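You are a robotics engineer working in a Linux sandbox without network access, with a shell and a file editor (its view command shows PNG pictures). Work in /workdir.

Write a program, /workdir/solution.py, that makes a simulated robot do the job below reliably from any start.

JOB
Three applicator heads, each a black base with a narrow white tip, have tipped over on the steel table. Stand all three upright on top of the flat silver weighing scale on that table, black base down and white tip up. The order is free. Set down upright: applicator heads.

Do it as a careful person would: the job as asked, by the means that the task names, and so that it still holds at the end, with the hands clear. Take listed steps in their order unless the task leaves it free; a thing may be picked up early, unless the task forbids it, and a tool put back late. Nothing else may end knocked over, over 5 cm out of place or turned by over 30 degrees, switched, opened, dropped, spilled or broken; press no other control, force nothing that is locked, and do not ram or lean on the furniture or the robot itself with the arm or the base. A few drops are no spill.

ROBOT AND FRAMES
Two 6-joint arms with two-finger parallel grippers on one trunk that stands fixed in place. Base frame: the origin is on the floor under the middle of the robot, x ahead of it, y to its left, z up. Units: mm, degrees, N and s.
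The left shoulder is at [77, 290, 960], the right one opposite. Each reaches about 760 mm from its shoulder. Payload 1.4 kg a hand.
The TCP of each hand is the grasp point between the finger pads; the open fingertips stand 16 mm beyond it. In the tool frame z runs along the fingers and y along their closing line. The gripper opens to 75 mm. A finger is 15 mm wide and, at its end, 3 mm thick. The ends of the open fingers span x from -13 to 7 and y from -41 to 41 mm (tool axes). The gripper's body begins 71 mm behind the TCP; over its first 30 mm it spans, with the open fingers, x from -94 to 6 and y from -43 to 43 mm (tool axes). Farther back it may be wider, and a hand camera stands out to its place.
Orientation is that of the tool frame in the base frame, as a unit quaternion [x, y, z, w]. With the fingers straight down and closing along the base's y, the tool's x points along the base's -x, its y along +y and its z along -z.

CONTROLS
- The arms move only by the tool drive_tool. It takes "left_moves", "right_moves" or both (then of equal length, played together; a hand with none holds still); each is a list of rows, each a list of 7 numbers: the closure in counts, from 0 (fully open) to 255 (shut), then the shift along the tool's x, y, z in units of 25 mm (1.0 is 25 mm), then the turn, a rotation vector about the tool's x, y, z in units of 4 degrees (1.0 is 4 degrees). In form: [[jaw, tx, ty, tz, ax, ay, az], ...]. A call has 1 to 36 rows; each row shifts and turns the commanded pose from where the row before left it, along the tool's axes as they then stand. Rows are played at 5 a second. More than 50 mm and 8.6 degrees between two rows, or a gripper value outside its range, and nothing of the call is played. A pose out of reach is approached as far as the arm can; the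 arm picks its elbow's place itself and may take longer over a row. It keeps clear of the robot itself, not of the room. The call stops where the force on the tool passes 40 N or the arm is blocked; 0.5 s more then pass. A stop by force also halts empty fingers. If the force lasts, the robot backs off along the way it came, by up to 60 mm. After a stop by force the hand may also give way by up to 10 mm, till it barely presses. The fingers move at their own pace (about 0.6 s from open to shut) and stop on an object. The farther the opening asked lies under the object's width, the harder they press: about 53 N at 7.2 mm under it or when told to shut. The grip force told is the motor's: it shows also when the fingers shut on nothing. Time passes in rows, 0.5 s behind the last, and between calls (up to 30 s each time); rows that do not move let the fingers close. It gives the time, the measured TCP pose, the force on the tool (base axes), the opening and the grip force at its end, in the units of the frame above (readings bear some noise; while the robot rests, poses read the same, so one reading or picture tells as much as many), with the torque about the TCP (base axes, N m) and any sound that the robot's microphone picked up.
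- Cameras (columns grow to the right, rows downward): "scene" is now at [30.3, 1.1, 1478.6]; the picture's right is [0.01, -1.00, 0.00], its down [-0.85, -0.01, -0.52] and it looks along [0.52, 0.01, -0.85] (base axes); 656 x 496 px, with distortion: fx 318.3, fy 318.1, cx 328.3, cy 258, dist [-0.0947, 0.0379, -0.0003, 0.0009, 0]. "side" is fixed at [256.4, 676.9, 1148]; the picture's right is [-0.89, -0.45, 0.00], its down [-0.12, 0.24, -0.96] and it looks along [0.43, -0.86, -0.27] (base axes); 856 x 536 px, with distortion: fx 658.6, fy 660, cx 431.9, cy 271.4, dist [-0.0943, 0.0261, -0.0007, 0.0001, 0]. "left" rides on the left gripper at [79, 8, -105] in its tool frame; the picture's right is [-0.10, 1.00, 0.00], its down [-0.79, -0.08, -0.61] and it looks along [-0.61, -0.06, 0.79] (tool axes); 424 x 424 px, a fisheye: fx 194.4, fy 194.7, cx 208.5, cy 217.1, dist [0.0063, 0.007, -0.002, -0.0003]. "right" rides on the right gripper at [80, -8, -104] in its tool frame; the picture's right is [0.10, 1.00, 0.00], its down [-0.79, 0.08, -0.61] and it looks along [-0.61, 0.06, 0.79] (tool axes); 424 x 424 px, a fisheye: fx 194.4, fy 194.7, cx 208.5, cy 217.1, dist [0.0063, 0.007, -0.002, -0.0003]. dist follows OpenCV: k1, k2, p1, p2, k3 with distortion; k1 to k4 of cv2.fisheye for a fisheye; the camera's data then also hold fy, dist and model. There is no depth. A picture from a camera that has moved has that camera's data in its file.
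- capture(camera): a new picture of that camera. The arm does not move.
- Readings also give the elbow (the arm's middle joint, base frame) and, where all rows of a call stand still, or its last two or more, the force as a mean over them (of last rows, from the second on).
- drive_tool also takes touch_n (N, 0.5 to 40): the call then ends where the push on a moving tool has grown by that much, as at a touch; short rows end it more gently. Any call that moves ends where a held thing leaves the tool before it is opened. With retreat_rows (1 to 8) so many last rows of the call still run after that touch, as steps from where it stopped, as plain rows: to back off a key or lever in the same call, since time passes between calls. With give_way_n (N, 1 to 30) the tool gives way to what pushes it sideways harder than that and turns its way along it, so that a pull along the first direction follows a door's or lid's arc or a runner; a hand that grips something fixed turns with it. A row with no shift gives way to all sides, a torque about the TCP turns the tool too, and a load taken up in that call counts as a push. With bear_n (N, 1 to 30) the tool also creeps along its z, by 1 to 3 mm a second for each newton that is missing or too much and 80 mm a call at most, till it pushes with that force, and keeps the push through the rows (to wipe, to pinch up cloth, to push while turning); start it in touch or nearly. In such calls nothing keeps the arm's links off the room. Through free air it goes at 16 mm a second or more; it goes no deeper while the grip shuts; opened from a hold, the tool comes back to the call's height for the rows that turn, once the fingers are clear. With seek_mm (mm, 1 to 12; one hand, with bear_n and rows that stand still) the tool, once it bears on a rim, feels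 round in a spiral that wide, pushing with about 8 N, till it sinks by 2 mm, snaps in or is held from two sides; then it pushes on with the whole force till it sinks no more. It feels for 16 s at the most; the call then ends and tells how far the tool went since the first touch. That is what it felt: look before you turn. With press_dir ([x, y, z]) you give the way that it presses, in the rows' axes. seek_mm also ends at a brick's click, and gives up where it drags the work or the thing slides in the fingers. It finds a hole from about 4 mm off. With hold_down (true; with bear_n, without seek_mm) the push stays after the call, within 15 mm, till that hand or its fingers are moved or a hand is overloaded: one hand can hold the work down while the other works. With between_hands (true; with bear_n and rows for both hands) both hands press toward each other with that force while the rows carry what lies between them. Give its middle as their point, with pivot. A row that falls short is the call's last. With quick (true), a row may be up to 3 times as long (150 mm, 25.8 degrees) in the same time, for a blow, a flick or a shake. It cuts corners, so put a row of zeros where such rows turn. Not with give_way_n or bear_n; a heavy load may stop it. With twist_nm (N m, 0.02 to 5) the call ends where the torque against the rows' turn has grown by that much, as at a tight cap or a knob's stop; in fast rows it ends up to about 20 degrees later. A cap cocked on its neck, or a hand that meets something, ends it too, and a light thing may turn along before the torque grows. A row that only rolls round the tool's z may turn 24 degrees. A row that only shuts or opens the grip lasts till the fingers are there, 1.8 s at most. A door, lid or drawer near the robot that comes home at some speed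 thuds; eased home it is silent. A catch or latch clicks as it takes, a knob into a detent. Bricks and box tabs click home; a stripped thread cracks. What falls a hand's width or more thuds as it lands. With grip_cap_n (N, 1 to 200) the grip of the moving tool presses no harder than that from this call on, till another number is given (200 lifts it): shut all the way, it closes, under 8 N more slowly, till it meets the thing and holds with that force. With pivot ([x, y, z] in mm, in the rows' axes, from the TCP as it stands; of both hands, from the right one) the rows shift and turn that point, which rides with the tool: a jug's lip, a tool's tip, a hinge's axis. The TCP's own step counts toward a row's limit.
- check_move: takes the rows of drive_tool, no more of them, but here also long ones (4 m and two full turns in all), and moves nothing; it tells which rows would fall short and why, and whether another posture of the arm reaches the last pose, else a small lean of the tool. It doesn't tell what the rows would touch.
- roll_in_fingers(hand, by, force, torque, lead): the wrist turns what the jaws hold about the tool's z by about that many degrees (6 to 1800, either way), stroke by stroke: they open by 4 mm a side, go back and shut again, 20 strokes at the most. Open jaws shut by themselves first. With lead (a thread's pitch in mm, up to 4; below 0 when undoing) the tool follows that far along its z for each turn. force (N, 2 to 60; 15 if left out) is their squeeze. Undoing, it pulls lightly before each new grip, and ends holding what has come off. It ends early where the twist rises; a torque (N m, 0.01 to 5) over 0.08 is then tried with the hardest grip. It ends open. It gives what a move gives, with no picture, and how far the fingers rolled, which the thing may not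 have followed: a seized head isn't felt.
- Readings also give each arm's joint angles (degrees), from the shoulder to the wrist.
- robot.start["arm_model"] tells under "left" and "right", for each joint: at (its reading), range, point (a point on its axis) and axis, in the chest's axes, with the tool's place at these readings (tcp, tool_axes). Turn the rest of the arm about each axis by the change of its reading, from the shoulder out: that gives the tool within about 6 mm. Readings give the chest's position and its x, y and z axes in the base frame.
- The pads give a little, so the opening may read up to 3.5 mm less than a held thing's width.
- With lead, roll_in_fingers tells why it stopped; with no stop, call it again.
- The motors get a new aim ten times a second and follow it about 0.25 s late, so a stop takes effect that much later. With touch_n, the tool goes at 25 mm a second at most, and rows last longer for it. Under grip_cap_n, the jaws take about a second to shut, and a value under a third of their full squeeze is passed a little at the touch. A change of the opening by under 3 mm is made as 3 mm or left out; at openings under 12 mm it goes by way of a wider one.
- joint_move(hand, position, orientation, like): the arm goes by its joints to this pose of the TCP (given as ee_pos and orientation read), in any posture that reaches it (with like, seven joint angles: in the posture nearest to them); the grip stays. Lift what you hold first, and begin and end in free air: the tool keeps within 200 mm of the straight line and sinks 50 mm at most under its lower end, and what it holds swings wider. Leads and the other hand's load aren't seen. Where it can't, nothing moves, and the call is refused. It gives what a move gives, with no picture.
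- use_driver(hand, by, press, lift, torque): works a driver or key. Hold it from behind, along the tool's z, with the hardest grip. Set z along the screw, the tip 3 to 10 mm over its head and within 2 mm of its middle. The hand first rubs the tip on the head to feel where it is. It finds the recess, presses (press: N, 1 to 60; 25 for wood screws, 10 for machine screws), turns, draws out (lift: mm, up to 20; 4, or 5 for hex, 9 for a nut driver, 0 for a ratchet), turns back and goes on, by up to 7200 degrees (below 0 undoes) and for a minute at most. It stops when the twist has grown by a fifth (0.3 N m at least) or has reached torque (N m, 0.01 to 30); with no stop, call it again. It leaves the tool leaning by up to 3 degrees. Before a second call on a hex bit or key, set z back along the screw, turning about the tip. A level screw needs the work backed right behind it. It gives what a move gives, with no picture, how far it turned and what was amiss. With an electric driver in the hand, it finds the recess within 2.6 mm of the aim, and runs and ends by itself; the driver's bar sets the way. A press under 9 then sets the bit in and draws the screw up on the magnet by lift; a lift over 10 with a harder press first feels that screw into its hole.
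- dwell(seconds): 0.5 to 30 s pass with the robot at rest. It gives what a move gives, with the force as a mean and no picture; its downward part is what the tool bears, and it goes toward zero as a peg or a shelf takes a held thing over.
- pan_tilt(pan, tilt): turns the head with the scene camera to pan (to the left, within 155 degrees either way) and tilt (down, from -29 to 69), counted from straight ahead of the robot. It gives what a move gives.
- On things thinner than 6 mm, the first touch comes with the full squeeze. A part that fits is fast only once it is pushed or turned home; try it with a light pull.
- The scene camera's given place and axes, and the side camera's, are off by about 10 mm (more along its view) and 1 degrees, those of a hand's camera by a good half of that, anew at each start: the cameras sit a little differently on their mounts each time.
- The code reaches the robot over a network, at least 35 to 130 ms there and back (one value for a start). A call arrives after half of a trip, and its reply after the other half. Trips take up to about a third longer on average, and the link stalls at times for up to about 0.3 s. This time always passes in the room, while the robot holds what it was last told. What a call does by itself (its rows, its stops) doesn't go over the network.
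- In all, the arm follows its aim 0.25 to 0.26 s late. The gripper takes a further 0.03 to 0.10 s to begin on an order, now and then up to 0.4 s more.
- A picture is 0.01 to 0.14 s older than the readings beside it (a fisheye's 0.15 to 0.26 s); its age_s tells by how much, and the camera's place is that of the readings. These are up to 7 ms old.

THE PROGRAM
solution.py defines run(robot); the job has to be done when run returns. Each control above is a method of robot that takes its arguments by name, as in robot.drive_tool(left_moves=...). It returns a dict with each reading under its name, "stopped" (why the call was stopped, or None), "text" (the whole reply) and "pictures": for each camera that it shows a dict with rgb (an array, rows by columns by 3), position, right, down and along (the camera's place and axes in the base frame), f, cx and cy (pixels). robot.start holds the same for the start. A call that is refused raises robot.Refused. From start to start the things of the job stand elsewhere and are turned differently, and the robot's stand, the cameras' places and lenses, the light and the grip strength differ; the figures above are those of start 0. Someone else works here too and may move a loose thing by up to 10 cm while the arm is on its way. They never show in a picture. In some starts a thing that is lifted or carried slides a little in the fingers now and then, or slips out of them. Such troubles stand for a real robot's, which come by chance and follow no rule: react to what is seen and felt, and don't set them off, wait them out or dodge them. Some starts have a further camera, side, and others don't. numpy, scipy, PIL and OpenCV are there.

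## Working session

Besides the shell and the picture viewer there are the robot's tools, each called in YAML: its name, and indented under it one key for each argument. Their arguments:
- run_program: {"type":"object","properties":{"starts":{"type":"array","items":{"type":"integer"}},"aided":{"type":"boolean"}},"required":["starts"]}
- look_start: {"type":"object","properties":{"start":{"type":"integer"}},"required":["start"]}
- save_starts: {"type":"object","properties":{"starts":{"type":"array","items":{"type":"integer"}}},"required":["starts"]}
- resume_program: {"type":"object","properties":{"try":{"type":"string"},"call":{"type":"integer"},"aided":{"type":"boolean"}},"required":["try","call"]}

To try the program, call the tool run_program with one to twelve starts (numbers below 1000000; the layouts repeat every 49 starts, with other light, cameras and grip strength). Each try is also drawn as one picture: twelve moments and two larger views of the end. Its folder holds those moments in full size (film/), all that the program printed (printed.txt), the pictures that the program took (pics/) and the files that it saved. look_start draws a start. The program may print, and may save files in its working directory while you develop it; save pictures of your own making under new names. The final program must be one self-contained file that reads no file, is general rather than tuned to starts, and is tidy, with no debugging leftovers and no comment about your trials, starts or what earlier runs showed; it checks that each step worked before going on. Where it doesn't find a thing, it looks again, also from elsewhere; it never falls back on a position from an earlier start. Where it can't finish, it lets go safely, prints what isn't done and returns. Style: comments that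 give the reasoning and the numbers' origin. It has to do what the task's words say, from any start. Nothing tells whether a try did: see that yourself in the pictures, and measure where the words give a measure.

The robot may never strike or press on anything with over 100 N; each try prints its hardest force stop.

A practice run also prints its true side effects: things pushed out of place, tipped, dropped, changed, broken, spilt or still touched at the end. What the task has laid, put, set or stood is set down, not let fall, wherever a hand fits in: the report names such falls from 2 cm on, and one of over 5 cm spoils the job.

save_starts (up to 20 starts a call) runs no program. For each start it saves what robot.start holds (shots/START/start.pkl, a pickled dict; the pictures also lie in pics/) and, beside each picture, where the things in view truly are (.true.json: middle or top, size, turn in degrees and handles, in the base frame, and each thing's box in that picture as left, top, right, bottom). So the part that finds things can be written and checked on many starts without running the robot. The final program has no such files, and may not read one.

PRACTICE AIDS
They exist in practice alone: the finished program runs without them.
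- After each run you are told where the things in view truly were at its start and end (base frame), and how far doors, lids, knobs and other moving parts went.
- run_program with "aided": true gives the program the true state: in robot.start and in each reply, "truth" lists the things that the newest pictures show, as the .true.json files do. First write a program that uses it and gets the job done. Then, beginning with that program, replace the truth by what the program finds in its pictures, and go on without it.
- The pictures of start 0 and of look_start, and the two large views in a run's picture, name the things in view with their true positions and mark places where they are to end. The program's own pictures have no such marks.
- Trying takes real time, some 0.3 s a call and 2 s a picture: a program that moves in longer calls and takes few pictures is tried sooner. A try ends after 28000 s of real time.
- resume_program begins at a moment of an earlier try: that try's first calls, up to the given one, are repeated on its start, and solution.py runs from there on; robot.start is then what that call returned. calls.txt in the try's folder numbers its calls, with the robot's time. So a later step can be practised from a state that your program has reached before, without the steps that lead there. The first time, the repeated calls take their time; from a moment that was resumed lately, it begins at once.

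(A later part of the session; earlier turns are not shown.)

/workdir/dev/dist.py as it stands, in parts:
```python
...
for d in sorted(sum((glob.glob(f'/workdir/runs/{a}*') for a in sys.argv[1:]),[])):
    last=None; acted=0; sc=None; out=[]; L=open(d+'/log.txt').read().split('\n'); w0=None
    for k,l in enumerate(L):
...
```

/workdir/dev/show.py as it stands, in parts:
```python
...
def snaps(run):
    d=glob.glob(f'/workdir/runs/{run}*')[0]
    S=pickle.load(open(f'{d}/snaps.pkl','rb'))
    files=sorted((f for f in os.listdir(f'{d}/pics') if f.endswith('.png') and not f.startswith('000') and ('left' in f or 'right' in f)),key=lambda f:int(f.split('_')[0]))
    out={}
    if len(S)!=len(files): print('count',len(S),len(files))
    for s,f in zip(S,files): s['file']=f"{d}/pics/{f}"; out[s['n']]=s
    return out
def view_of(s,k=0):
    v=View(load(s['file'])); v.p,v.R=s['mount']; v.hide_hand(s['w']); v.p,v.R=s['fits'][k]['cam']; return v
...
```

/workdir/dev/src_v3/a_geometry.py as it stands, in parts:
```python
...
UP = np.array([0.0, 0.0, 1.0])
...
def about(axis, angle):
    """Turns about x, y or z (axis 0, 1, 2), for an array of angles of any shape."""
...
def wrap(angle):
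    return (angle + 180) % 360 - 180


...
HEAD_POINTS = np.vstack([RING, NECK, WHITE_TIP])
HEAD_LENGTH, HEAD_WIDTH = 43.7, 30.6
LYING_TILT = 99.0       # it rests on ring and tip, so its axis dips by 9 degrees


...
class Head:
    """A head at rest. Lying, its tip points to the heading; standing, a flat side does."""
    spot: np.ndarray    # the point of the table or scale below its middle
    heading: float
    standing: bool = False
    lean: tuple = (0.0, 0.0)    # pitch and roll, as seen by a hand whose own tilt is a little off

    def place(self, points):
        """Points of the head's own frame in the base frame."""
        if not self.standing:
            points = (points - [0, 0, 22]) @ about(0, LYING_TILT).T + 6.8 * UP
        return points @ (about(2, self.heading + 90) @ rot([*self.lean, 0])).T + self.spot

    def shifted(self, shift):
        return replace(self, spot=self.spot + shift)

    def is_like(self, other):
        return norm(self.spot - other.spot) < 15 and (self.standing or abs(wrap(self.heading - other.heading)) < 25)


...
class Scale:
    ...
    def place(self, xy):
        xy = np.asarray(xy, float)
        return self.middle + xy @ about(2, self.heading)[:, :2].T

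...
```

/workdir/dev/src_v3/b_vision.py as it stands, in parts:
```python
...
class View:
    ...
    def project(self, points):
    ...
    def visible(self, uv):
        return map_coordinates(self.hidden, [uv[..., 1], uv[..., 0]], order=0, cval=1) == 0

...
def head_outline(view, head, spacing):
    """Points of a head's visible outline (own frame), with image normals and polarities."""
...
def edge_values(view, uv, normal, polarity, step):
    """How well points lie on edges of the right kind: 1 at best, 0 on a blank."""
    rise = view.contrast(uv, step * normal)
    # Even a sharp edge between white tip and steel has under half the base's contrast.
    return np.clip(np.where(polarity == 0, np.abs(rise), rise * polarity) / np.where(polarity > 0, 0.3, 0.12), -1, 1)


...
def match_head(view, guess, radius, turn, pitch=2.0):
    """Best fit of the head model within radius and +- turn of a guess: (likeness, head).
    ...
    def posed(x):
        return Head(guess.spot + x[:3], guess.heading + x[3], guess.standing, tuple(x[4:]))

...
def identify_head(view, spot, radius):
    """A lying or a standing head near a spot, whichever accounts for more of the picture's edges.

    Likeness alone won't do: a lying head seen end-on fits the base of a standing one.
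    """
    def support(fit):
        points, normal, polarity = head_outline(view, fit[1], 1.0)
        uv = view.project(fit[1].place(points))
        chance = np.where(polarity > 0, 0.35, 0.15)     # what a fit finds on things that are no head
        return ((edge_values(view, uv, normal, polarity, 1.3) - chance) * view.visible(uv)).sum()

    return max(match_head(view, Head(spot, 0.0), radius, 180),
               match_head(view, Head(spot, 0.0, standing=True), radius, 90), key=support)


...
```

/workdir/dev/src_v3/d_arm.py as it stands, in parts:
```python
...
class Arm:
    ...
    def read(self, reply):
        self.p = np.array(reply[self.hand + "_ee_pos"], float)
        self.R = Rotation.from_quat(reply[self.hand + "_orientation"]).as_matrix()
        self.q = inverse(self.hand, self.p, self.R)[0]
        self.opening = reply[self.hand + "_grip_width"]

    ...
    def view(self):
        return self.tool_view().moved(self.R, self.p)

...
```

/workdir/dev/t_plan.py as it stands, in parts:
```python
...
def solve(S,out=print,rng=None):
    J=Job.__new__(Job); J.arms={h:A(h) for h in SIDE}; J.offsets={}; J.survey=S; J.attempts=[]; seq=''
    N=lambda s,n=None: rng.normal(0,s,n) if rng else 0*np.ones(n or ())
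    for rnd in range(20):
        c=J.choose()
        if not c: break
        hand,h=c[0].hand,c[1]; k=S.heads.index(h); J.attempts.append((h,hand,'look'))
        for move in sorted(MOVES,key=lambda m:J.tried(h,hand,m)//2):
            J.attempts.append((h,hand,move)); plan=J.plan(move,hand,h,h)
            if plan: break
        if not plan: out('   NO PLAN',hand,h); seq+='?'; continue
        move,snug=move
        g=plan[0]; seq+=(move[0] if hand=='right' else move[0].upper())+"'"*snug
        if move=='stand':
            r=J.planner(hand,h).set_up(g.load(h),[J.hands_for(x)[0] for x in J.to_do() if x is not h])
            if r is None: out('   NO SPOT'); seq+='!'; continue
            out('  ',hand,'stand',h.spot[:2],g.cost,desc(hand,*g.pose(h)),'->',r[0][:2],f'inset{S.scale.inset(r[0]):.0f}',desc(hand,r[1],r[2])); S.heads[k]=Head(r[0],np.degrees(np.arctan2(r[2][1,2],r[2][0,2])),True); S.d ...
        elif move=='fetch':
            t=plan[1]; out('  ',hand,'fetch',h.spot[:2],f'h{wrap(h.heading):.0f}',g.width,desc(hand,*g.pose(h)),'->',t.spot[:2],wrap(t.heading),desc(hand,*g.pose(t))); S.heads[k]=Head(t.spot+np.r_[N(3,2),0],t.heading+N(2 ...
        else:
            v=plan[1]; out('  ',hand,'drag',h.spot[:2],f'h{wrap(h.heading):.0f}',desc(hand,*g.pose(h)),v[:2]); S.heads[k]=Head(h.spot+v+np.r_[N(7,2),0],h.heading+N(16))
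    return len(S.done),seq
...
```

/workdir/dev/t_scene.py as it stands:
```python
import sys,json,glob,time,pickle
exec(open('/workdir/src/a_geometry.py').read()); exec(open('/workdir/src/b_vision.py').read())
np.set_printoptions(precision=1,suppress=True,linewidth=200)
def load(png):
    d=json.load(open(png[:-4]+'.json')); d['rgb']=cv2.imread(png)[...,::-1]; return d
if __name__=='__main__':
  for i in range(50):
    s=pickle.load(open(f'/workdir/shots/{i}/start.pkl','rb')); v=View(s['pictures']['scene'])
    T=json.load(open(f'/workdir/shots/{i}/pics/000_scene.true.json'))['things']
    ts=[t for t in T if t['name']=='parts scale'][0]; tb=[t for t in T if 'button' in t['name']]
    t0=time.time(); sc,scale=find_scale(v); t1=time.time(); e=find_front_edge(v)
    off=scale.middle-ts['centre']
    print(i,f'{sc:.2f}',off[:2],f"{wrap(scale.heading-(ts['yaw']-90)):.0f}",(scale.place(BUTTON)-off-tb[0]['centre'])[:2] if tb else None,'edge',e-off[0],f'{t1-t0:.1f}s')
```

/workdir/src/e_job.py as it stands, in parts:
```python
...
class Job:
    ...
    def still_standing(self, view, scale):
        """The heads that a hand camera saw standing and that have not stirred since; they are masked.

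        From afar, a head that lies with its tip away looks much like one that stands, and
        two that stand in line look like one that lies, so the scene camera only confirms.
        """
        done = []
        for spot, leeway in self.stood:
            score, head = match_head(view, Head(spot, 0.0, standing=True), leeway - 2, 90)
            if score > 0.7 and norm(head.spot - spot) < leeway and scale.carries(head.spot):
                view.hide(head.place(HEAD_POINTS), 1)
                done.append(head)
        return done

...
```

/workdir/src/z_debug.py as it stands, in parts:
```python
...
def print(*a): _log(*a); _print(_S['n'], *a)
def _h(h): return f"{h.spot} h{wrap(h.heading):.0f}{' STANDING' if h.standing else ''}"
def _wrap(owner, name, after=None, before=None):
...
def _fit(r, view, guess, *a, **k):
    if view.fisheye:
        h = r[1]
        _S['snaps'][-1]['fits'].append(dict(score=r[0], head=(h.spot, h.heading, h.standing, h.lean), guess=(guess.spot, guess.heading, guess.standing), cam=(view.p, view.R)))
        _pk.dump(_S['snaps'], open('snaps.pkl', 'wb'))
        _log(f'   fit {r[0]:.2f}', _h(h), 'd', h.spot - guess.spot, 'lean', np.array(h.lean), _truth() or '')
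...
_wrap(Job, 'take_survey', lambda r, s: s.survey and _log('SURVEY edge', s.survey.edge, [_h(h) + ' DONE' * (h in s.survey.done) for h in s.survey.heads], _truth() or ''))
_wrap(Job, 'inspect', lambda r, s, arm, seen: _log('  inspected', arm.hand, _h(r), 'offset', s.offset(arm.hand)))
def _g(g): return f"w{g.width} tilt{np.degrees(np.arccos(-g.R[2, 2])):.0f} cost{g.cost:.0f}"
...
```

```bash
cd /workdir; python3 - <<'E'
def edit(p,pairs):
    s=open(p).read()
    for old,new in pairs:
        assert s.count(old)==1,(p,old,s.count(old))
        s=s.replace(old,new)
    open(p,'w').write(s)
edit('src/a_geometry.py',[
('''HEAD_LENGTH, HEAD_WIDTH = 43.7, 30.6
LYING_TILT = 99.0       # it rests on ring and tip, so its axis dips by 9 degrees
''','''HEAD_LENGTH, HEAD_WIDTH, HEAD_THICKNESS = 43.7, 30.6, 18.0
# The ways it can rest, as (turn of its own frame, height of its middle). It lies
# on ring and tip, so its axis dips: by 9 degrees when flat, by 12.6 on its narrow side.
RESTS = {"flat": (about(0, 99.0), 6.8), "side": (about(0, 102.6) @ about(2, 90.0), 11.5), "base": (np.eye(3), 22.0)}
'''),
('''    standing: bool = False
    lean: tuple = (0.0, 0.0)    # pitch and roll, as seen by a hand whose own tilt is a little off
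''','''    rest: str = "flat"
    lean: tuple = (0.0, 0.0)    # pitch and roll, as seen by a hand whose own tilt is a little off

    @property
    def standing(self):
        return self.rest == "base"
'''),
('''        if not self.standing:
            points = (points - [0, 0, 22]) @ about(0, LYING_TILT).T + 6.8 * UP
''','''        turn, height = RESTS[self.rest]
        points = (points - 22 * UP) @ turn.T + height * UP
''')])
edit('src/b_vision.py',[
("guess.heading + x[3], guess.standing, tuple(x[4:]))","guess.heading + x[3], guess.rest, tuple(x[4:]))"),
("match_head(view, Head(spot, 0.0, standing=True), radius, 90), key=support)",'match_head(view, Head(spot, 0.0, "base"), radius, 90), key=support)')])
edit('src/e_job.py',[("Head(spot, 0.0, standing=True)",'Head(spot, 0.0, "base")')])
E
sed -i 's/h.heading, h.standing, h.lean/h.heading, h.rest, h.lean/; s/guess.heading, guess.standing)/guess.heading, guess.rest)/' src/z_debug.py
sed -i "s/{' STANDING' if h.standing else ''}/{' STANDING' if h.standing else ' SIDE' if h.rest == 'side' else ''}/" src/z_debug.py
sed -i "s/r\[2\]\[0,2\])),True)/r[2][0,2])),'base')/" dev/t_plan.py
cd dev; python3 - <<'E'
s=open('show.py').read()
s=s.replace("    out={}\n","    out={}\n    for x in S:\n        for f in x['fits']:\n            for k in ('head','guess'):\n                if not isinstance(f[k][2],str): f[k]=(*f[k][:2],'base' if f[k][2] else 'flat',*f[k][3:])\n")
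open('show.py','w').write(s)
E
cat > t16.py <<'E'
# flat against narrow side, on first looks
from show import *
def support(view,fit):
    points, normal, polarity = head_outline(view, fit[1], 1.0)
    uv = view.project(fit[1].place(points))
    chance = np.where(polarity > 0, 0.35, 0.15)
    return ((edge_values(view, uv, normal, polarity, 1.3) - chance) * view.visible(uv)).sum()
for pat in sys.argv[1:]:
  for d in sorted(glob.glob('/workdir/runs/'+pat+'*')):
    run=os.path.basename(d); S=snaps(run); L=open(d+'/log.txt').read().split('\n')
    for l in L:
        if 'inspected' in l and 'STANDING' not in l:
            n=int(l[1:4])-1; s=S[n]; v=view_of(s); g=s['fits'][0]['head'][0]+[4,4,0]
            a,b=(match_head(v,Head(g,0.,r),24,180) for r in ('flat','side'))
            print(run,n,f"flat {a[0]:.2f} {support(v,a):.0f} side {b[0]:.2f} {support(v,b):.0f} ratio {support(v,b)/support(v,a):.2f} h {wrap(a[1].heading):.0f} {wrap(b[1].heading):.0f}",flush=True)
E
(python3 t16.py 019 016 > /tmp/s1.txt &); python3 t16.py 018 > /tmp/s2.txt; sleep 45; grep 019_start177147 /tmp/s1.txt; echo; cat /tmp/s1.txt /tmp/s2.txt | grep -v 019_start177147 | sort -k10 -n -r | head -12; cat /tmp/s1.txt /tmp/s2.txt | wc -l
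```

```text
019_start177147 6 flat 0.86 68 side 0.71 54 ratio 0.79 h -84 -77
019_start177147 18 flat 0.89 72 side 0.75 55 ratio 0.77 h -66 -65
019_start177147 49 flat 0.83 70 side 0.68 55 ratio 0.78 h -89 -80
019_start177147 67 flat 0.73 32 side 0.75 36 ratio 1.12 h 48 26
019_start177147 99 flat 0.72 62 side 0.85 80 ratio 1.29 h -100 -99
019_start177147 113 flat 0.73 61 side 0.82 72 ratio 1.18 h -102 -98
019_start177147 123 flat 0.72 63 side 0.84 77 ratio 1.22 h -100 -98

019_start50022 66 flat 0.97 77 side 0.95 77 ratio 1.00 h 124 127
019_start50022 288 flat 0.97 85 side 0.96 83 ratio 0.97 h -105 -104
016_start60038 143 flat 0.95 87 side 0.93 84 ratio 0.97 h -106 -104
019_start248832 155 flat 0.98 83 side 0.95 79 ratio 0.96 h -103 -101
016_start60051 189 flat 0.98 85 side 0.95 81 ratio 0.96 h -111 -110
016_start50015 93 flat 0.96 80 side 0.94 76 ratio 0.96 h 126 127
018_start177147 275 flat 0.96 81 side 0.94 77 ratio 0.95 h -111 -110
016_start60051 107 flat 0.79 66 side 0.73 63 ratio 0.95 h -92 -83
018_start248832 257 flat 0.96 78 side 0.94 73 ratio 0.94 h -104 -101
018_start191919 92 flat 0.95 79 side 0.92 74 ratio 0.94 h 125 121
018_start104729 149 flat 0.98 85 side 0.95 80 ratio 0.94 h -108 -106
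018_start191919 6 flat 0.83 70 side 0.76 65 ratio 0.93 h -88 -79
211
```

```bash
cd /workdir/dev; cat > t17.py <<'E'
# flat against narrow side, on the first close look
from show import *
def support(view,fit):
    points, normal, polarity = head_outline(view, fit[1], 1.0)
    uv = view.project(fit[1].place(points))
    chance = np.where(polarity > 0, 0.35, 0.15)
    return ((edge_values(view, uv, normal, polarity, 1.3) - chance) * view.visible(uv)).sum()
for pat in sys.argv[1:]:
  for d in sorted(glob.glob('/workdir/runs/'+pat+'*')):
    run=os.path.basename(d); S=snaps(run); L=open(d+'/log.txt').read().split('\n')
    for l in L:
        if any(k in l for k in ('] STAND','] FETCH','] DRAG')):
            n=min(k for k in S if k>int(l[1:4])); s=S[n]; v=view_of(s); g=Head(*s['fits'][0]['guess'])
            a,b=(match_head(v,replace(g,rest=r),24,15) for r in ('flat','side'))
            print(run,n,f"flat {a[0]:.2f} {support(v,a):.0f} side {b[0]:.2f} {support(v,b):.0f} ratio {support(v,b)/support(v,a):.2f} diff {b[0]-a[0]:.2f}",l[12:40],flush=True)
E
(python3 t17.py 019 016 > /tmp/s1.txt &); python3 t17.py 018 017 > /tmp/s2.txt; sleep 5; grep 019_start177147 /tmp/s1.txt; echo; cat /tmp/s1.txt /tmp/s2.txt | grep -v 019_start177147 | sort -k10 -n -r | head -6; cat /tmp/s1.txt /tmp/s2.txt | wc -l
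```

```text
019_start177147 9 flat 0.84 88 side 0.56 40 ratio 0.46 diff -0.28 DRAG right w0.0 tilt42 cost0
019_start177147 21 flat 0.90 108 side 0.79 80 ratio 0.74 diff -0.11 FETCH right w43.7 tilt31 cos
019_start177147 52 flat 0.95 114 side 0.61 45 ratio 0.40 diff -0.34 STAND right w30.6 tilt35 cos
019_start177147 70 flat 0.68 68 side 0.84 114 ratio 1.67 diff 0.16 FETCH right w43.7 tilt34 cos
019_start177147 102 flat 0.56 42 side 0.83 80 ratio 1.90 diff 0.27 STAND right w30.6 tilt35 cos
019_start177147 116 flat 0.65 57 side 0.71 110 ratio 1.95 diff 0.06 FETCH right w30.6 tilt40 cos
019_start177147 126 flat 0.59 51 side 0.68 103 ratio 2.02 diff 0.09 FETCH right w30.6 tilt40 cos
019_start177147 136 flat 0.59 17 side 0.83 39 ratio 2.24 diff 0.23 STAND left w30.6 tilt50 cost
019_start177147 144 flat 0.61 23 side 0.87 43 ratio 1.87 diff 0.26 STAND left w30.6 tilt50 cost
019_start177147 152 flat 0.50 29 side 0.44 24 ratio 0.83 diff -0.06 DRAG left w0.0 tilt57 cost0 
019_start177147 168 flat 0.51 30 side 0.44 24 ratio 0.79 diff -0.07 DRAG left w0.0 tilt54 cost0 

019_start50022 267 flat 0.97 116 side 0.96 116 ratio 1.00 diff -0.00 FETCH left w43.7 tilt26 cost
018_start177147 255 flat 0.96 110 side 0.95 110 ratio 0.99 diff -0.01 FETCH left w43.7 tilt26 cost
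017_start71230 146 flat 0.94 106 side 0.94 104 ratio 0.99 diff -0.01 FETCH left w43.7 tilt21 cost
016_start50043 150 flat 0.92 111 side 0.91 110 ratio 0.99 diff -0.01 FETCH left w43.7 tilt26 cost
016_start50022 149 flat 0.95 113 side 0.94 112 ratio 0.99 diff -0.01 FETCH left w43.7 tilt26 cost
018_start217645 76 flat 0.94 107 side 0.93 105 ratio 0.98 diff -0.02 FETCH right w43.7 tilt21 cos
299
```

```bash
cd /workdir; ls src dev; cat src/build.sh; wc -l src/*.py; cat src/a_geometry.py
```

```text
dev:
brief.sh
crop.py
dist.py
e1.py
e2.py
e3.py
finger.pkl
fitfinger.py
fithead.py
kin.py
lean.py
log.sh
mont.py
mot.py
mot2.py
moved.py
rel.py
show.py
src_v1
src_v2
src_v3
t10.py
t11.py
t12.py
t13.py
t14.py
t15.py
t16.py
t17.py
t2.py
t3.py
t4.py
t5.py
t6.py
t7.py
t8.py
t9.py
t_plan.py
t_scene.py
vis0.py
z_dist.py
z_exp.py

src:
a_geometry.py
b_vision.py
build.sh
c_plan.py
d_arm.py
e_job.py
z_debug.py
#!/bin/sh
cd /workdir/src
if [ "$1" = final ]; then cat a_geometry.py b_vision.py c_plan.py d_arm.py e_job.py > ../solution.py
else cat a_geometry.py b_vision.py c_plan.py d_arm.py e_job.py z_debug.py > ../solution.py; fi
python3 -m py_compile ../solution.py && rm -rf ../__pycache__
  242 src/a_geometry.py
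  363 src/b_vision.py
  267 src/c_plan.py
  136 src/d_arm.py
  353 src/e_job.py
   68 src/z_debug.py
 1429 total
"""Stand three tipped-over applicator heads upright on the weighing scale.

A head is stood up in one grip: the fingers take its black base across the
width while the hand leans over the white tip, and set it down with the hand
leaning the other way. The arm can take that grip only near the table's front,
so a head that lies badly is first fetched there, and one that lies too far off
to be pinched is first drawn nearer under a fingertip.

Each round surveys the table with the scene camera, measures one head with a
hand camera and makes one of these three moves. Slips, falls and things moved
by someone else therefore show in the next survey and are simply dealt with.

Units are mm and degrees, in the base frame unless said otherwise.
"""
import copy
from dataclasses import dataclass, replace

import cv2
import numpy as np
from scipy.ndimage import map_coordinates, uniform_filter
from scipy.spatial.transform import Rotation

HEADS = 3
TABLE = 800.0                           # height of the table's top
SCALE_TOP = TABLE + 18.0
SCALE_HALF = np.array([110.0, 85.0])    # half the platter's length and width
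BUTTON = np.array([85.0, 55.0])         # tare button, from the platter's middle
BACK_ROW = 335.0                        # from the front edge; the tall things stand behind this
UP = np.array([0.0, 0.0, 1.0])
SIDE = {"left": 1, "right": -1}


class Setback(Exception):
    """A move did not work out; the next round looks afresh."""


# ------------------------------------------------------------------ geometry

def rot(vector):
    return Rotation.from_rotvec(np.radians(vector)).as_matrix()


def rotvec(R):
    return np.degrees(Rotation.from_matrix(R).as_rotvec())


def about(axis, angle):
    """Turns about x, y or z (axis 0, 1, 2), for an array of angles of any shape."""
    a = np.radians(angle)
    i, j = (axis + 1) % 3, (axis + 2) % 3
    R = np.zeros(np.shape(a) + (3, 3))
    R[..., axis, axis] = 1
    R[..., i, i] = R[..., j, j] = np.cos(a)
    R[..., j, i], R[..., i, j] = np.sin(a), -np.sin(a)
    return R


def level(azimuth):
    """Level unit vector towards an azimuth."""
    return about(2, azimuth)[..., 0]


def dot(a, b):
    return (a * b).sum(-1)


def norm(v):
    return np.linalg.norm(v, axis=-1)


def wrap(angle):
    return (angle + 180) % 360 - 180


def grid(*axes):
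    """All combinations of the given values, one flat array per argument."""
    return [g.ravel() for g in np.meshgrid(*axes, indexing="ij")]


def tool(azimuth, tilt, roll=0.0):
    """Hand orientation: fingers down, then tipped towards the azimuth by tilt.

    Without roll the closing line is level. A positive tilt lowers the camera's
    side of the hand, a negative one the side of the fingers' fins.
    """
    return about(2, azimuth) @ about(1, 180 - np.asarray(tilt, float)) @ about(2, roll)


# ---------------------------------------------------------------- kinematics
# Lengths and joint ranges are those of robot.start["arm_model"]: a turret, three
# parallel joints (shoulder, elbow, wrist pitch), wrist yaw and roll.

TURRET = {hand: np.array([60.0, 300.0 * s, 960.0]) for hand, s in SIDE.items()}
SHOULDER_OUT, UPPER_ARM, FOREARM, WRIST, HAND, TCP_ASIDE = 20.0, 264.0, 252.3, 74.0, 166.1, 44.6
ELBOW_STRAIGHT = 13.76
JOINT_MIN = np.array([-148.0, -88, 2, -88, 2, -118])
JOINT_MAX = np.array([173.0, 118, 175, 88, 178, 118])
MAX_SPAN = 511.0    # shoulder to wrist; in the last 5 mm the elbow moves erratically


def inverse(hand, p, R):
    """Joint angles for poses of the TCP, and the span that they ask of the arm."""
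    s, x, z = SIDE[hand], R[..., 0], R[..., 2]
    wrist = p - HAND * z - TCP_ASIDE * x - TURRET[hand]
    turret = np.degrees(np.arctan2(wrist[..., 1], wrist[..., 0]))
    out, across = level(turret), level(turret + 90)
    link = z - dot(z, across)[..., None] * across
    link = link / norm(link)[..., None]
    r, h = dot(wrist - WRIST * link, out) - SHOULDER_OUT, (wrist - WRIST * link)[..., 2]
    span = np.hypot(r, h)
    bend = np.arccos((np.minimum(span, MAX_SPAN) ** 2 - UPPER_ARM ** 2 - FOREARM ** 2)
                     / (2 * UPPER_ARM * FOREARM))
    shoulder = np.degrees(np.arctan2(r, h) - np.arctan2(FOREARM * np.sin(bend),
                                                        UPPER_ARM + FOREARM * np.cos(bend)))
    elbow = np.degrees(bend) + ELBOW_STRAIGHT
    pitch = np.degrees(np.arctan2(dot(link, out), link[..., 2])) % 360 - shoulder - elbow
    yaw = 90 + s * np.degrees(np.arcsin(np.clip(dot(z, across), -1, 1)))
    x0 = np.cross(across, link)
    roll = np.degrees(np.arctan2(dot(np.cross(x0, x), z), dot(x0, x)))
    return np.stack([-s * turret, shoulder, elbow, pitch, yaw, -s * roll], -1), span


def forward(hand, q):
    """Poses of the TCP for joint angles."""
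    s = SIDE[hand]
    turret = about(2, -s * q[..., 0])
    upper = turret @ about(1, q[..., 1])
    fore = upper @ about(1, q[..., 2] - ELBOW_STRAIGHT)
    link = fore @ about(1, q[..., 3] + ELBOW_STRAIGHT)
    R = link @ about(0, s * (90 - q[..., 4])) @ about(2, -s * q[..., 5])
    p = (TURRET[hand] + SHOULDER_OUT * turret[..., 0] + UPPER_ARM * upper[..., 2]
         + FOREARM * fore[..., 2] + WRIST * link[..., 2] + HAND * R[..., 2] + TCP_ASIDE * R[..., 0])
    return p, R


def bearing(hand, xy):
    """Azimuth in which an arm reaches out to a place."""
    d = np.asarray(xy)[..., :2] - TURRET[hand][:2]
    return np.degrees(np.arctan2(d[..., 1], d[..., 0]))


# -------------------------------------------------------------------- shapes

# A finger's outline in tool axes, measured in hand-camera pictures. Its straight
# edge runs along x = 7, on the camera's side; its fin widens to the other side.
FINGER_Z = np.array([-56.0, -48, -40, -30, -20, -10, 0, 8, 14, 16])
FINGER_THICK = np.array([23.2, 22.3, 18.95, 14.85, 10.65, 6.8, 5.1, 3.7, 2.7, 0.9])
FIN_Z = np.array([16.0, 13, 5, -5, -15, -25, -33])
FIN_X = np.array([-4.6, -7.5, -14.8, -21.9, -28.3, -34.9, -40.1])
TIP_STRAIGHT = np.array([7.0, 0.0, 16.0])   # the two corners of a pad's end, 15 mm apart
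TIP_FIN = np.array([-8.0, 0.0, 16.0])


def finger_outline(side, opening):
    """Outer edge from root to tip, the pad's end, then back along the fin."""
    line = np.array([(7, y, z) for y, z in zip(FINGER_THICK, FINGER_Z)] + [(6.5, 0, 16)]
                    + [(x, 0, z) for x, z in zip(FIN_X, FIN_Z)], float)
    line[:, 1] = side * (line[:, 1] + opening / 2)
    return line


def hand_points(opening):
    """Points on the fingers, body, camera and wrist, for clearance checks."""
    fin_x = np.interp(-FINGER_Z, np.r_[-FIN_Z, 56], np.r_[FIN_X, -94])
    thick = np.maximum(FINGER_THICK, 3)
    parts = [np.c_[7 + f * (fin_x - 7), side * (opening / 2 + g * thick), FINGER_Z]
             for side in (1, -1) for f in (0, 0.5, 1) for g in (0, 1)]
    parts.append(np.c_[tuple(grid(np.linspace(-94, 6, 5), np.linspace(-43, 43, 5), [-71, -101]))])
    parts.append([(x, y, z) for y in (-18, 0, 18) for x, z in
                  ((87, -99), (101, -117), (75, -108), (55, -125), (30, -125))])
    angle, z = grid(np.arange(0, 360, 45), np.arange(-125, -230, -25))
    parts.append(38 * level(angle) + np.outer(z, UP) - [TCP_ASIDE, 0, 0])
    return np.vstack(parts)


def ovals(*sections):
    t = np.linspace(0, 2 * np.pi, 32, endpoint=False)
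    c, s = (np.sign(v) * np.abs(v) ** 0.95 for v in (np.cos(t), np.sin(t)))
    return np.vstack([np.c_[w * c, d * s, np.full(len(t), a)] for a, w, d in sections])


# A head as three convex parts, fitted to close-up pictures. Each section is
# (distance from the base's face, half width, half thickness).
RING = ovals((0, 15.3, 8.85), (8, 14.85, 9.1))
NECK = ovals((8, 13.7, 8.4), (16.2, 12.9, 7.1))
WHITE_TIP = ovals((16.2, 9.3, 5.25), (21, 10.4, 5.3), (26, 10.25, 5.5), (31, 9.7, 5),
                  (36, 8.6, 4.1), (40, 6.8, 3), (42.5, 4.7, 1.9), (43.7, 2.5, 1.1))
HEAD_POINTS = np.vstack([RING, NECK, WHITE_TIP])
HEAD_LENGTH, HEAD_WIDTH, HEAD_THICKNESS = 43.7, 30.6, 18.0
# The ways it can rest, as (turn of its own frame, height of its middle). It lies
# on ring and tip, so its axis dips: by 9 degrees when flat, by 12.6 on its narrow side.
RESTS = {"flat": (about(0, 99.0), 6.8), "side": (about(0, 102.6) @ about(2, 90.0), 11.5), "base": (np.eye(3), 22.0)}


@dataclass(eq=False)
class Head:
    """A head at rest. Lying, its tip points to the heading; standing, a flat side does."""
    spot: np.ndarray    # the point of the table or scale below its middle
    heading: float
    rest: str = "flat"
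    lean: tuple = (0.0, 0.0)    # pitch and roll, as seen by a hand whose own tilt is a little off

    @property
    def standing(self):
        return self.rest == "base"

    def place(self, points):
        """Points of the head's own frame in the base frame."""
        turn, height = RESTS[self.rest]
        points = (points - 22 * UP) @ turn.T + height * UP
        return points @ (about(2, self.heading + 90) @ rot([*self.lean, 0])).T + self.spot

    def shifted(self, shift):
        return replace(self, spot=self.spot + shift)

    def is_like(self, other):
        return norm(self.spot - other.spot) < 15 and (self.standing or abs(wrap(self.heading - other.heading)) < 25)


@dataclass
class Scale:
    middle: np.ndarray  # of the platter's top
    heading: float      # of its length, towards the display

    def local(self, points):
        return ((points - self.middle) @ about(2, self.heading))[..., :2]

    def place(self, xy):
        xy = np.asarray(xy, float)
        return self.middle + xy @ about(2, self.heading)[:, :2].T

    def inset(self, points):
        """How far inside the platter's edge points lie; negative outside."""
        return (SCALE_HALF - np.abs(self.local(points))).min(-1)

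    def carries(self, spot):
        return self.inset(spot) > 18    # a head's whole base, not just its middle

    def corners(self):
        return self.place(SCALE_HALF * [(1, 1), (1, -1), (-1, -1), (-1, 1)])
```

```bash
cd /workdir; cat src/b_vision.py
```

```text
# -------------------------------------------------------------------- vision

class View:
    """A picture with its camera's lens and pose."""

    def __init__(self, picture):
        self.p = np.array(picture["position"], float)
        u, _, v = np.linalg.svd(np.c_[picture["right"], picture["down"], picture["along"]])
        self.R = u @ v
        self.f = np.array([picture["f"], picture["fy"]])
        self.c = np.array([picture["cx"], picture["cy"]])
        self.k = picture["dist"]
        self.fisheye = picture["model"] == "fisheye"
        self.rgb = np.ascontiguousarray(picture["rgb"])
        self.grey = cv2.GaussianBlur(self.rgb.astype(np.float32).mean(2), (0, 0), 0.7)
        self.hidden = np.zeros(self.grey.shape, np.uint8)

    def moved(self, R, shift):
        """The same picture with the camera turned by R about the origin, then shifted."""
        view = copy.copy(self)
        view.p, view.R = R @ self.p + shift, R @ self.R
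        return view

    def project(self, points):
        X, k = (points - self.p) @ self.R, self.k
        if self.fisheye:
            r = norm(X[..., :2]) + 1e-9
            t = np.arctan2(r, X[..., 2])
            gain = t * np.polyval([k[3], k[2], k[1], k[0], 1], t * t) / r
            return X[..., :2] * gain[..., None] * self.f + self.c
        x, y = X[..., 0] / X[..., 2], X[..., 1] / X[..., 2]
        r2 = x * x + y * y
        gain = np.polyval([k[4], k[1], k[0], 1], r2)
        return np.stack([x * gain + 2 * k[2] * x * y + k[3] * (r2 + 2 * x * x),
                         y * gain + 2 * k[3] * x * y + k[2] * (r2 + 2 * y * y)], -1) * self.f + self.c

    def sample(self, uv):
        return map_coordinates(self.grey, [uv[..., 1], uv[..., 0]], order=1, mode="nearest")

    def visible(self, uv):
        return map_coordinates(self.hidden, [uv[..., 1], uv[..., 0]], order=0, cval=1) == 0

    def hide(self, points, rim):
        """Mask the convex hull of points, and a rim of so many pixels."""
        hull = cv2.convexHull(np.round(self.project(points)).astype(np.int32))
        cv2.fillConvexPoly(self.hidden, hull, 1)
        cv2.polylines(self.hidden, [hull], True, 1, 2 * rim + 1)

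    def hide_hand(self, opening):
        """Mask the fingers and the gripper's body; the view must be in tool axes."""
        root = np.array([(x, opening / 2 + y, -58) for x in (7, -94) for y in (0, 23)])
        for side in (1, -1):
            self.hide(np.vstack([finger_outline(side, opening), root * [1, side, 1]]), 2)
        self.hide(np.c_[tuple(grid([6, -94], [-43, 0, 43], [-58, -150]))], 2)

    def contrast(self, uv, step):
        """Relative rise in brightness across points, from -step to +step."""
        after, before = self.sample(uv + step), self.sample(uv - step)
        return (after - before) / (after + before + 30)     # 30 keeps noise down in the dark

    def edges(self, uv, normal, polarity, reach):
        """Offset and contrast of the nearest strong edge along each normal.

        Polarity is 1 for brighter outside, -1 for darker and 0 for either.
        """
        s = np.arange(-reach, reach + 0.01, 0.25)
        at = uv[:, None] + s[:, None] * normal[:, None]
        after, before = self.sample(at + normal[:, None]), self.sample(at - normal[:, None])
        rise = np.where(polarity[:, None] == 0, np.abs(after - before), (after - before) * polarity[:, None])
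        best = np.argmax(rise * np.exp(-0.5 * (s / reach) ** 2), 1)
        near = np.abs(s - s[best][:, None]) <= 1.3
        peak = (rise * near).max(1)
        weight = (np.maximum(rise - 0.6 * peak[:, None], 0) + 1e-9) * near
        strength = peak / ((after + before)[np.arange(len(uv)), best] + 30)
        return (weight * s).sum(1) / weight.sum(1), strength * self.visible(uv)


def fit_edges(view, x, sigma, outline, pixels, reaches):
    """Gauss-Newton fit of parameters x, with a prior of zero +- sigma, to a picture's edges.

    outline(x) gives model points, normals and polarities; pixels(x, points) projects them.
    """
    for reach in reaches:
        points, normal, polarity = outline(x)
        uv = pixels(x, points)
        offset, strength = view.edges(uv, normal, polarity, reach)
        # Faint and far-off edges count less; a clear one is good to about 0.6 px.
        weight = np.clip(strength / 0.12, 0, 1) / np.hypot(1, 3 * offset / reach) / 0.6
        J = np.stack([dot(pixels(x + 0.01 * e, points) - uv, normal) / 0.01 * weight
                      for e in np.eye(len(x))], 1)
        x = x + np.linalg.solve(J.T @ J + np.diag(sigma ** -2.0), J.T @ (offset * weight) - x / sigma ** 2)
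    return x


def calibrate_mount(view, opening):
    """A hand camera's true pose in tool axes, from the outline of its own fingers.

    The given pose is off by some 5 mm an axis, more than a grip on a head allows.
    """
    points, tangents = [], []
    for side in (1, -1):
        line = finger_outline(side, opening)
        for a, b in zip(line, line[1:]):
            for f in np.linspace(0.15, 0.85, int(min(4, norm(b - a) / 1.5))):
                points.append(a + f * (b - a))
                tangents.append(side * (b - a) / norm(b - a))
    points, tangents = np.array(points), np.array(tangents)
    along = view.project(points + 0.1 * tangents) - view.project(points)
    normal = np.c_[-along[:, 1], along[:, 0]] / norm(along)[:, None]

    def mounted(x):
        return view.moved(rot(x[3:]), view.p - rot(x[3:]) @ view.p + x[:3])

    shifts = np.c_[tuple(grid(*[np.arange(-18, 18.1, 1.5)] * 3))]
    score = np.clip(view.contrast(view.project(points - shifts[:, None]), 2 * normal), -0.15, 0.15)
    x = fit_edges(view, np.r_[shifts[score.mean(1).argmax()], 0, 0, 0], np.array([6, 6, 6, 0.5, 0.5, 0.5]),
                  lambda x: (points, normal, np.ones(len(points))),
                  lambda x, P: mounted(x).project(P), (4, 3, 2.5, 2, 2))
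    return mounted(x)


def head_outline(view, head, spacing):
    """Points of a head's visible outline (own frame), with image normals and polarities."""
    hulls = []
    for part in (RING, NECK, WHITE_TIP):
        uv = view.project(head.place(part))
        order = cv2.convexHull(uv.astype(np.float32), returnPoints=False)[:, 0]
        side = np.roll(uv[order], -1, 0) - uv[order]
        length = norm(side) + 1e-9
        hulls.append((part[order], uv[order], side, length, np.c_[side[:, 1], -side[:, 0]] / length[:, None]))
    shoulder, beyond = head.place(np.array([[0, 0, 16.2], [0, 0, 17.2]]))
    tip_in_front = dot(view.p - shoulder, beyond - shoulder) > 0
    outline = []
    for k, (points, uv, side, length, normal) in enumerate(hulls):
        ends = np.cumsum(length)
        s = np.arange(spacing / 2, ends[-1], spacing)
        i = np.searchsorted(ends, s)
        f = (1 - (ends[i] - s) / length[i])[:, None]
        outside = uv[i] + f * side[i] + 0.5 * spacing * normal[i]
        in_ring, in_neck, in_tip = (dot(outside[:, None] - h[1], h[4]).max(1) < 0 for h in hulls)
        if k < 2:
            # Black is darker than all else, also than the tip where that comes out behind it.
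            keep, polarity = ~(in_ring | in_neck | in_tip & tip_in_front), np.ones(len(s))
        else:
            # In the hand's shadow the tip can be darker than the table, but never than the base.
            on_black = in_ring | in_neck
            keep, polarity = ~on_black | tip_in_front, -1.0 * (on_black | (not view.fisheye))
        at = points[i] + f * (np.roll(points, -1, 0) - points)[i]
        outline.append((at[keep], normal[i][keep], polarity[keep]))
    return [np.concatenate(column) for column in zip(*outline)]


def edge_values(view, uv, normal, polarity, step):
    """How well points lie on edges of the right kind: 1 at best, 0 on a blank."""
    rise = view.contrast(uv, step * normal)
    # Even a sharp edge between white tip and steel has under half the base's contrast.
    return np.clip(np.where(polarity == 0, np.abs(rise), rise * polarity) / np.where(polarity > 0, 0.3, 0.12), -1, 1)


def likeness(view, uv, normal, polarity, step):
    """Mean edge value of a head's outline, with 60 % of the weight on the black base."""
    seen, black = view.visible(uv), polarity > 0
    value = edge_values(view, uv, normal, polarity, step) * seen
    # A part that is more than 40 % hidden can't earn its full share.
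    return sum(share * value[..., part].sum(-1) / np.maximum(seen[..., part].sum(-1), 0.6 * part.sum() + 1e-9)
               for share, part in ((0.6, black), (0.4, ~black)))


def match_head(view, guess, radius, turn, pitch=2.0):
    """Best fit of the head model within radius and +- turn of a guess: (likeness, head).

    A hand camera is near enough to tell the height too, and a pitch of about that many degrees.
    """
    near = view.fisheye
    px_per_mm = view.f[0] / norm(guess.spot - view.p)
    step = max(1.3, 2.8 * px_per_mm)
    span = np.arange(-radius, radius + 0.1, 3.0)
    if near:        # steps along the line of sight hardly show, so they are coarse
        shifts = np.c_[tuple(grid(np.arange(-48, 49, 12.0), span, span))] @ np.linalg.svd([guess.spot - view.p])[2]
    else:
        shifts = np.c_[tuple(grid(span, span, [0.0]))]
    shifts = shifts[(norm(shifts[:, :2]) <= radius + 1) & (np.abs(shifts[:, 2]) <= min(radius, 18))]

    def handicap(shift):
        """Keeps a neighbour from winning by a hair."""
        return 0.12 * np.minimum(norm(shift) / 60, 1) ** 2

    def posed(x):
        return Head(guess.spot + x[:3], guess.heading + x[3], guess.rest, tuple(x[4:]))

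    def outline(x):
        return head_outline(view, posed(x), max(0.7, 1.3 * px_per_mm))

    def pixels(x, points):
        return view.project(posed(x).place(points))

    starts = []
    for turned in np.arange(-turn, turn + 0.1, 15.0):
        head = posed(np.r_[0, 0, 0, turned, 0, 0])
        points, normal, polarity = head_outline(view, head, max(1.0, 3 * px_per_mm))
        uv = view.project(head.place(points) + shifts[:, None])
        score = likeness(view, uv, normal, polarity, step) - handicap(shifts)
        starts.append((score.max(), np.r_[shifts[score.argmax()], turned, 0, 0]))
    sigma = np.array([50, 50, 12, 200, pitch, 1] if near else [50, 50, 0.01, 200, 0.01, 0.01])
    fits = []
    for _, x in sorted(starts, key=lambda start: -start[0])[:4]:
        x = fit_edges(view, x, sigma, outline, pixels, (5, 4, 3, 3, 2, 2, 2) if near else (2, 1.5, 1.5, 1.5))
        points, normal, polarity = outline(x)
        fits.append((likeness(view, pixels(x, points), normal, polarity, 1.3), posed(x)))
    return max(fits, key=lambda fit: fit[0] - handicap(fit[1].spot - guess.spot))


def identify_head(view, spot, radius):
    """A lying or a standing head near a spot, whichever accounts for more of the picture's edges.

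    Likeness alone won't do: a lying head seen end-on fits the base of a standing one.
    """
    def support(fit):
        points, normal, polarity = head_outline(view, fit[1], 1.0)
        uv = view.project(fit[1].place(points))
        chance = np.where(polarity > 0, 0.35, 0.15)     # what a fit finds on things that are no head
        return ((edge_values(view, uv, normal, polarity, 1.3) - chance) * view.visible(uv)).sum()

    return max(match_head(view, Head(spot, 0.0), radius, 180),
               match_head(view, Head(spot, 0.0, "base"), radius, 90), key=support)


# The table as seen from above: rows run along x and columns along y.
CELL = 2.0
MAP_X, MAP_Y = np.arange(340, 960, CELL), np.arange(-520, 560, CELL)
MAP_POINTS = np.stack(np.meshgrid(MAP_X, MAP_Y, [0.0], indexing="ij"), -1)[:, :, 0]


def cells(points):
    """Map cells of points, as (column, row)."""
    return np.round((points[..., 1::-1] - [MAP_Y[0], MAP_X[0]]) / CELL).astype(np.int32)


def disc(radius):
    return cv2.getStructuringElement(cv2.MORPH_ELLIPSE, (2 * int(radius / CELL) + 1,) * 2)


def top_view(view, height):
    """Log brightness of a level plane, so that differences don't depend on the light."""
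    return np.log(view.sample(view.project(MAP_POINTS + height * UP)) + 10)


def greenness(view, height):
    uv = view.project(MAP_POINTS + height * UP).astype(np.float32)
    red, green, blue = cv2.split(np.log(cv2.remap(view.rgb, uv, None, cv2.INTER_LINEAR) + np.float32(10)))
    return cv2.blur(green - (red + blue) / 2, (3, 3))


def find_scale(view, centre=(660.0, 30.0), reach=260, heading=None):
    """Best place of the platter within reach of a centre, in a scene picture: (score, scale).

    The platter hardly differs from the steel, so four cues are summed: a rim that is
    brighter than the shade round it, a blank middle, the green display and the dark button.
    """
    top = top_view(view, SCALE_TOP)
    green = greenness(view, SCALE_TOP)
    green = np.clip((green - cv2.blur(green, (41, 41))) / 0.04, -1, 1)
    steel = np.percentile(top[(MAP_X > 560) & (MAP_X < 820)][:, np.abs(MAP_Y) < 300], 70)
    blank = np.float32(np.abs(top - steel) < 0.4)
    spot = cv2.blur(cv2.morphologyEx(top, cv2.MORPH_BLACKHAT, disc(14)), (7, 7))
    layers = np.dstack([top, blank, green, np.clip(spot / 0.3, 0, 1)])
    length, width = np.round(SCALE_HALF / CELL).astype(int)
    centre, size = np.r_[centre[:2], SCALE_TOP], 2 * (length + 10 + int(reach / CELL))
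    beyond = np.hypot(*(np.indices((size, size)) - size / 2)) * CELL > reach

    def at(image, along, across):
        return np.roll(image, (-round(along), -round(across)), (0, 1))

    def search(heading):
        axes = about(2, heading)[:2, :2]
        corner = (centre[:2] - [MAP_X[0], MAP_Y[0]]) / CELL - axes @ [size / 2, size / 2]
        top, blank, green, spot = cv2.split(cv2.warpAffine(
            layers, np.c_[axes[::-1, ::-1], corner[::-1]], (size, size),
            flags=cv2.INTER_LINEAR | cv2.WARP_INVERSE_MAP, borderMode=cv2.BORDER_REPLICATE))
        rim = 0
        for turn, half, side in ((np.asarray, length, width), (np.transpose, width, length)):
            smooth, clear = cv2.blur(turn(top), (11, 1)), turn(blank)
            step = np.tanh((at(smooth, -2, 0) - at(smooth, 2, 0)) / 0.06)
            for s in (1, -1):       # each side without its round corners
                line = cv2.blur(s * step * at(clear, -3 * s, 0), (2 * side - 17, 1))
                rim = rim + turn(at(line, s * half, 0)) / 4
        score = (0.55 * rim + 0.15 * cv2.blur(blank, (2 * width - 5, 2 * length - 5))
                 + 0.15 * at(cv2.blur(green, (23, 9)), BUTTON[0] / CELL, 0) + 0.15 * at(spot, *BUTTON / CELL))
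        score[beyond] = -1
        cell = np.array(np.unravel_index(score.argmax(), score.shape)) - size / 2
        return score.max(), Scale(centre + np.r_[axes @ cell * CELL, 0], heading)

    def best(headings):
        return max(map(search, headings), key=lambda found: found[0])

    if heading is None:
        heading = best(np.arange(0, 360, 4.0))[1].heading
    return best(heading + np.arange(-3, 3.1))


def find_front_edge(view):
    """x of the table's front edge, where the green of the floor, mirrored in its apron, ends."""
    green = np.median(greenness(view, TABLE)[:, np.abs(MAP_Y) < 400], axis=1)
    green = (green - np.median(green[(MAP_X > 640) & (MAP_X < 800)])) * (MAP_X < 640)
    return MAP_X[np.flatnonzero(green > 0.4 * green.max())[-1]] + 3 * CELL    # the edge is rounded


def find_heads(view, scale, edge):
    """Fit the model at each small dark patch on the table that isn't masked; the best fits come first."""
    dark = cv2.morphologyEx(top_view(view, TABLE + 10), cv2.MORPH_BLACKHAT, disc(22))
    dark *= view.visible(view.project(MAP_POINTS + (TABLE + 10) * UP))
    dark = cv2.GaussianBlur(dark, (0, 0), 2) * ((MAP_X > edge - 30) & (MAP_X < edge + BACK_ROW))[:, None]
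    peaks = np.argwhere((dark == cv2.dilate(dark, disc(12))) & (dark > 0.4))
    fits = []
    for i, j in sorted(peaks, key=lambda ij: -dark[tuple(ij)])[:20]:
        ray = MAP_POINTS[i, j] + (TABLE + 10) * UP - view.p
        on_scale, on_table = (view.p + ray * (floor + 10 - view.p[2]) / ray[2] - 10 * UP
                              for floor in (SCALE_TOP, TABLE))
        spot = on_scale if scale.inset(on_scale) > 0 else on_table
        score, head = identify_head(view, spot, 21)
        if abs(head.spot[2] - spot[2]) < 45:    # a hand's unknown tilt makes up to 35 mm at this range
            if view.fisheye:
                head.spot[2] = SCALE_TOP if scale.inset(head.spot) > 0 else TABLE
            fits.append((score, head))
    heads = []
    for score, head in sorted(fits, key=lambda fit: -fit[0]):
        # From afar heads score over 0.8, the button and dark corners under 0.65; close by, all score more.
        if score > (0.88 if view.fisheye else 0.7) and all(norm(head.spot - other.spot) > 25 for other in heads):
            heads.append(head)
    return heads


def footprint(points):
    """Map mask of the convex hull of points."""
    mask = np.zeros(MAP_POINTS.shape[:2], np.uint8)
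    return cv2.fillConvexPoly(mask, cv2.convexHull(cells(points)), 1)


def find_clutter(view, scale, edge, heads):
    """Map mask of whatever else lies on the table: bare steel has no edges."""
    top = cv2.GaussianBlur(top_view(view, TABLE + 7), (0, 0), 1.2)
    busy = (np.hypot(*np.gradient(top)) > 0.03) & (np.abs(MAP_Y) < 450)
    busy[(MAP_X < edge + 16) | (MAP_X > edge + BACK_ROW)] = False
    for points in [scale.corners()] + [head.place(HEAD_POINTS) for head in heads]:
        smear = view.p + (points - view.p) * (TABLE + 7 - view.p[2]) / (points[:, 2:] - view.p[2])
        busy &= cv2.dilate(footprint(np.vstack([points, smear])), disc(22)) == 0
    clutter = np.zeros(busy.shape, np.uint8)
    for patch in cv2.findContours(busy.astype(np.uint8), cv2.RETR_EXTERNAL, cv2.CHAIN_APPROX_SIMPLE)[0]:
        if cv2.contourArea(patch) > 40:
            cv2.fillConvexPoly(clutter, cv2.convexHull(patch), 1)
    return clutter > 0


@dataclass
class Survey:
    """The table as the scene camera sees it, which is 10 to 35 mm off as a whole."""
    scale: Scale
    edge: float
    clutter: np.ndarray
    heads: list
    done: list      # those of the heads that a hand camera has seen standing on the platter
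```

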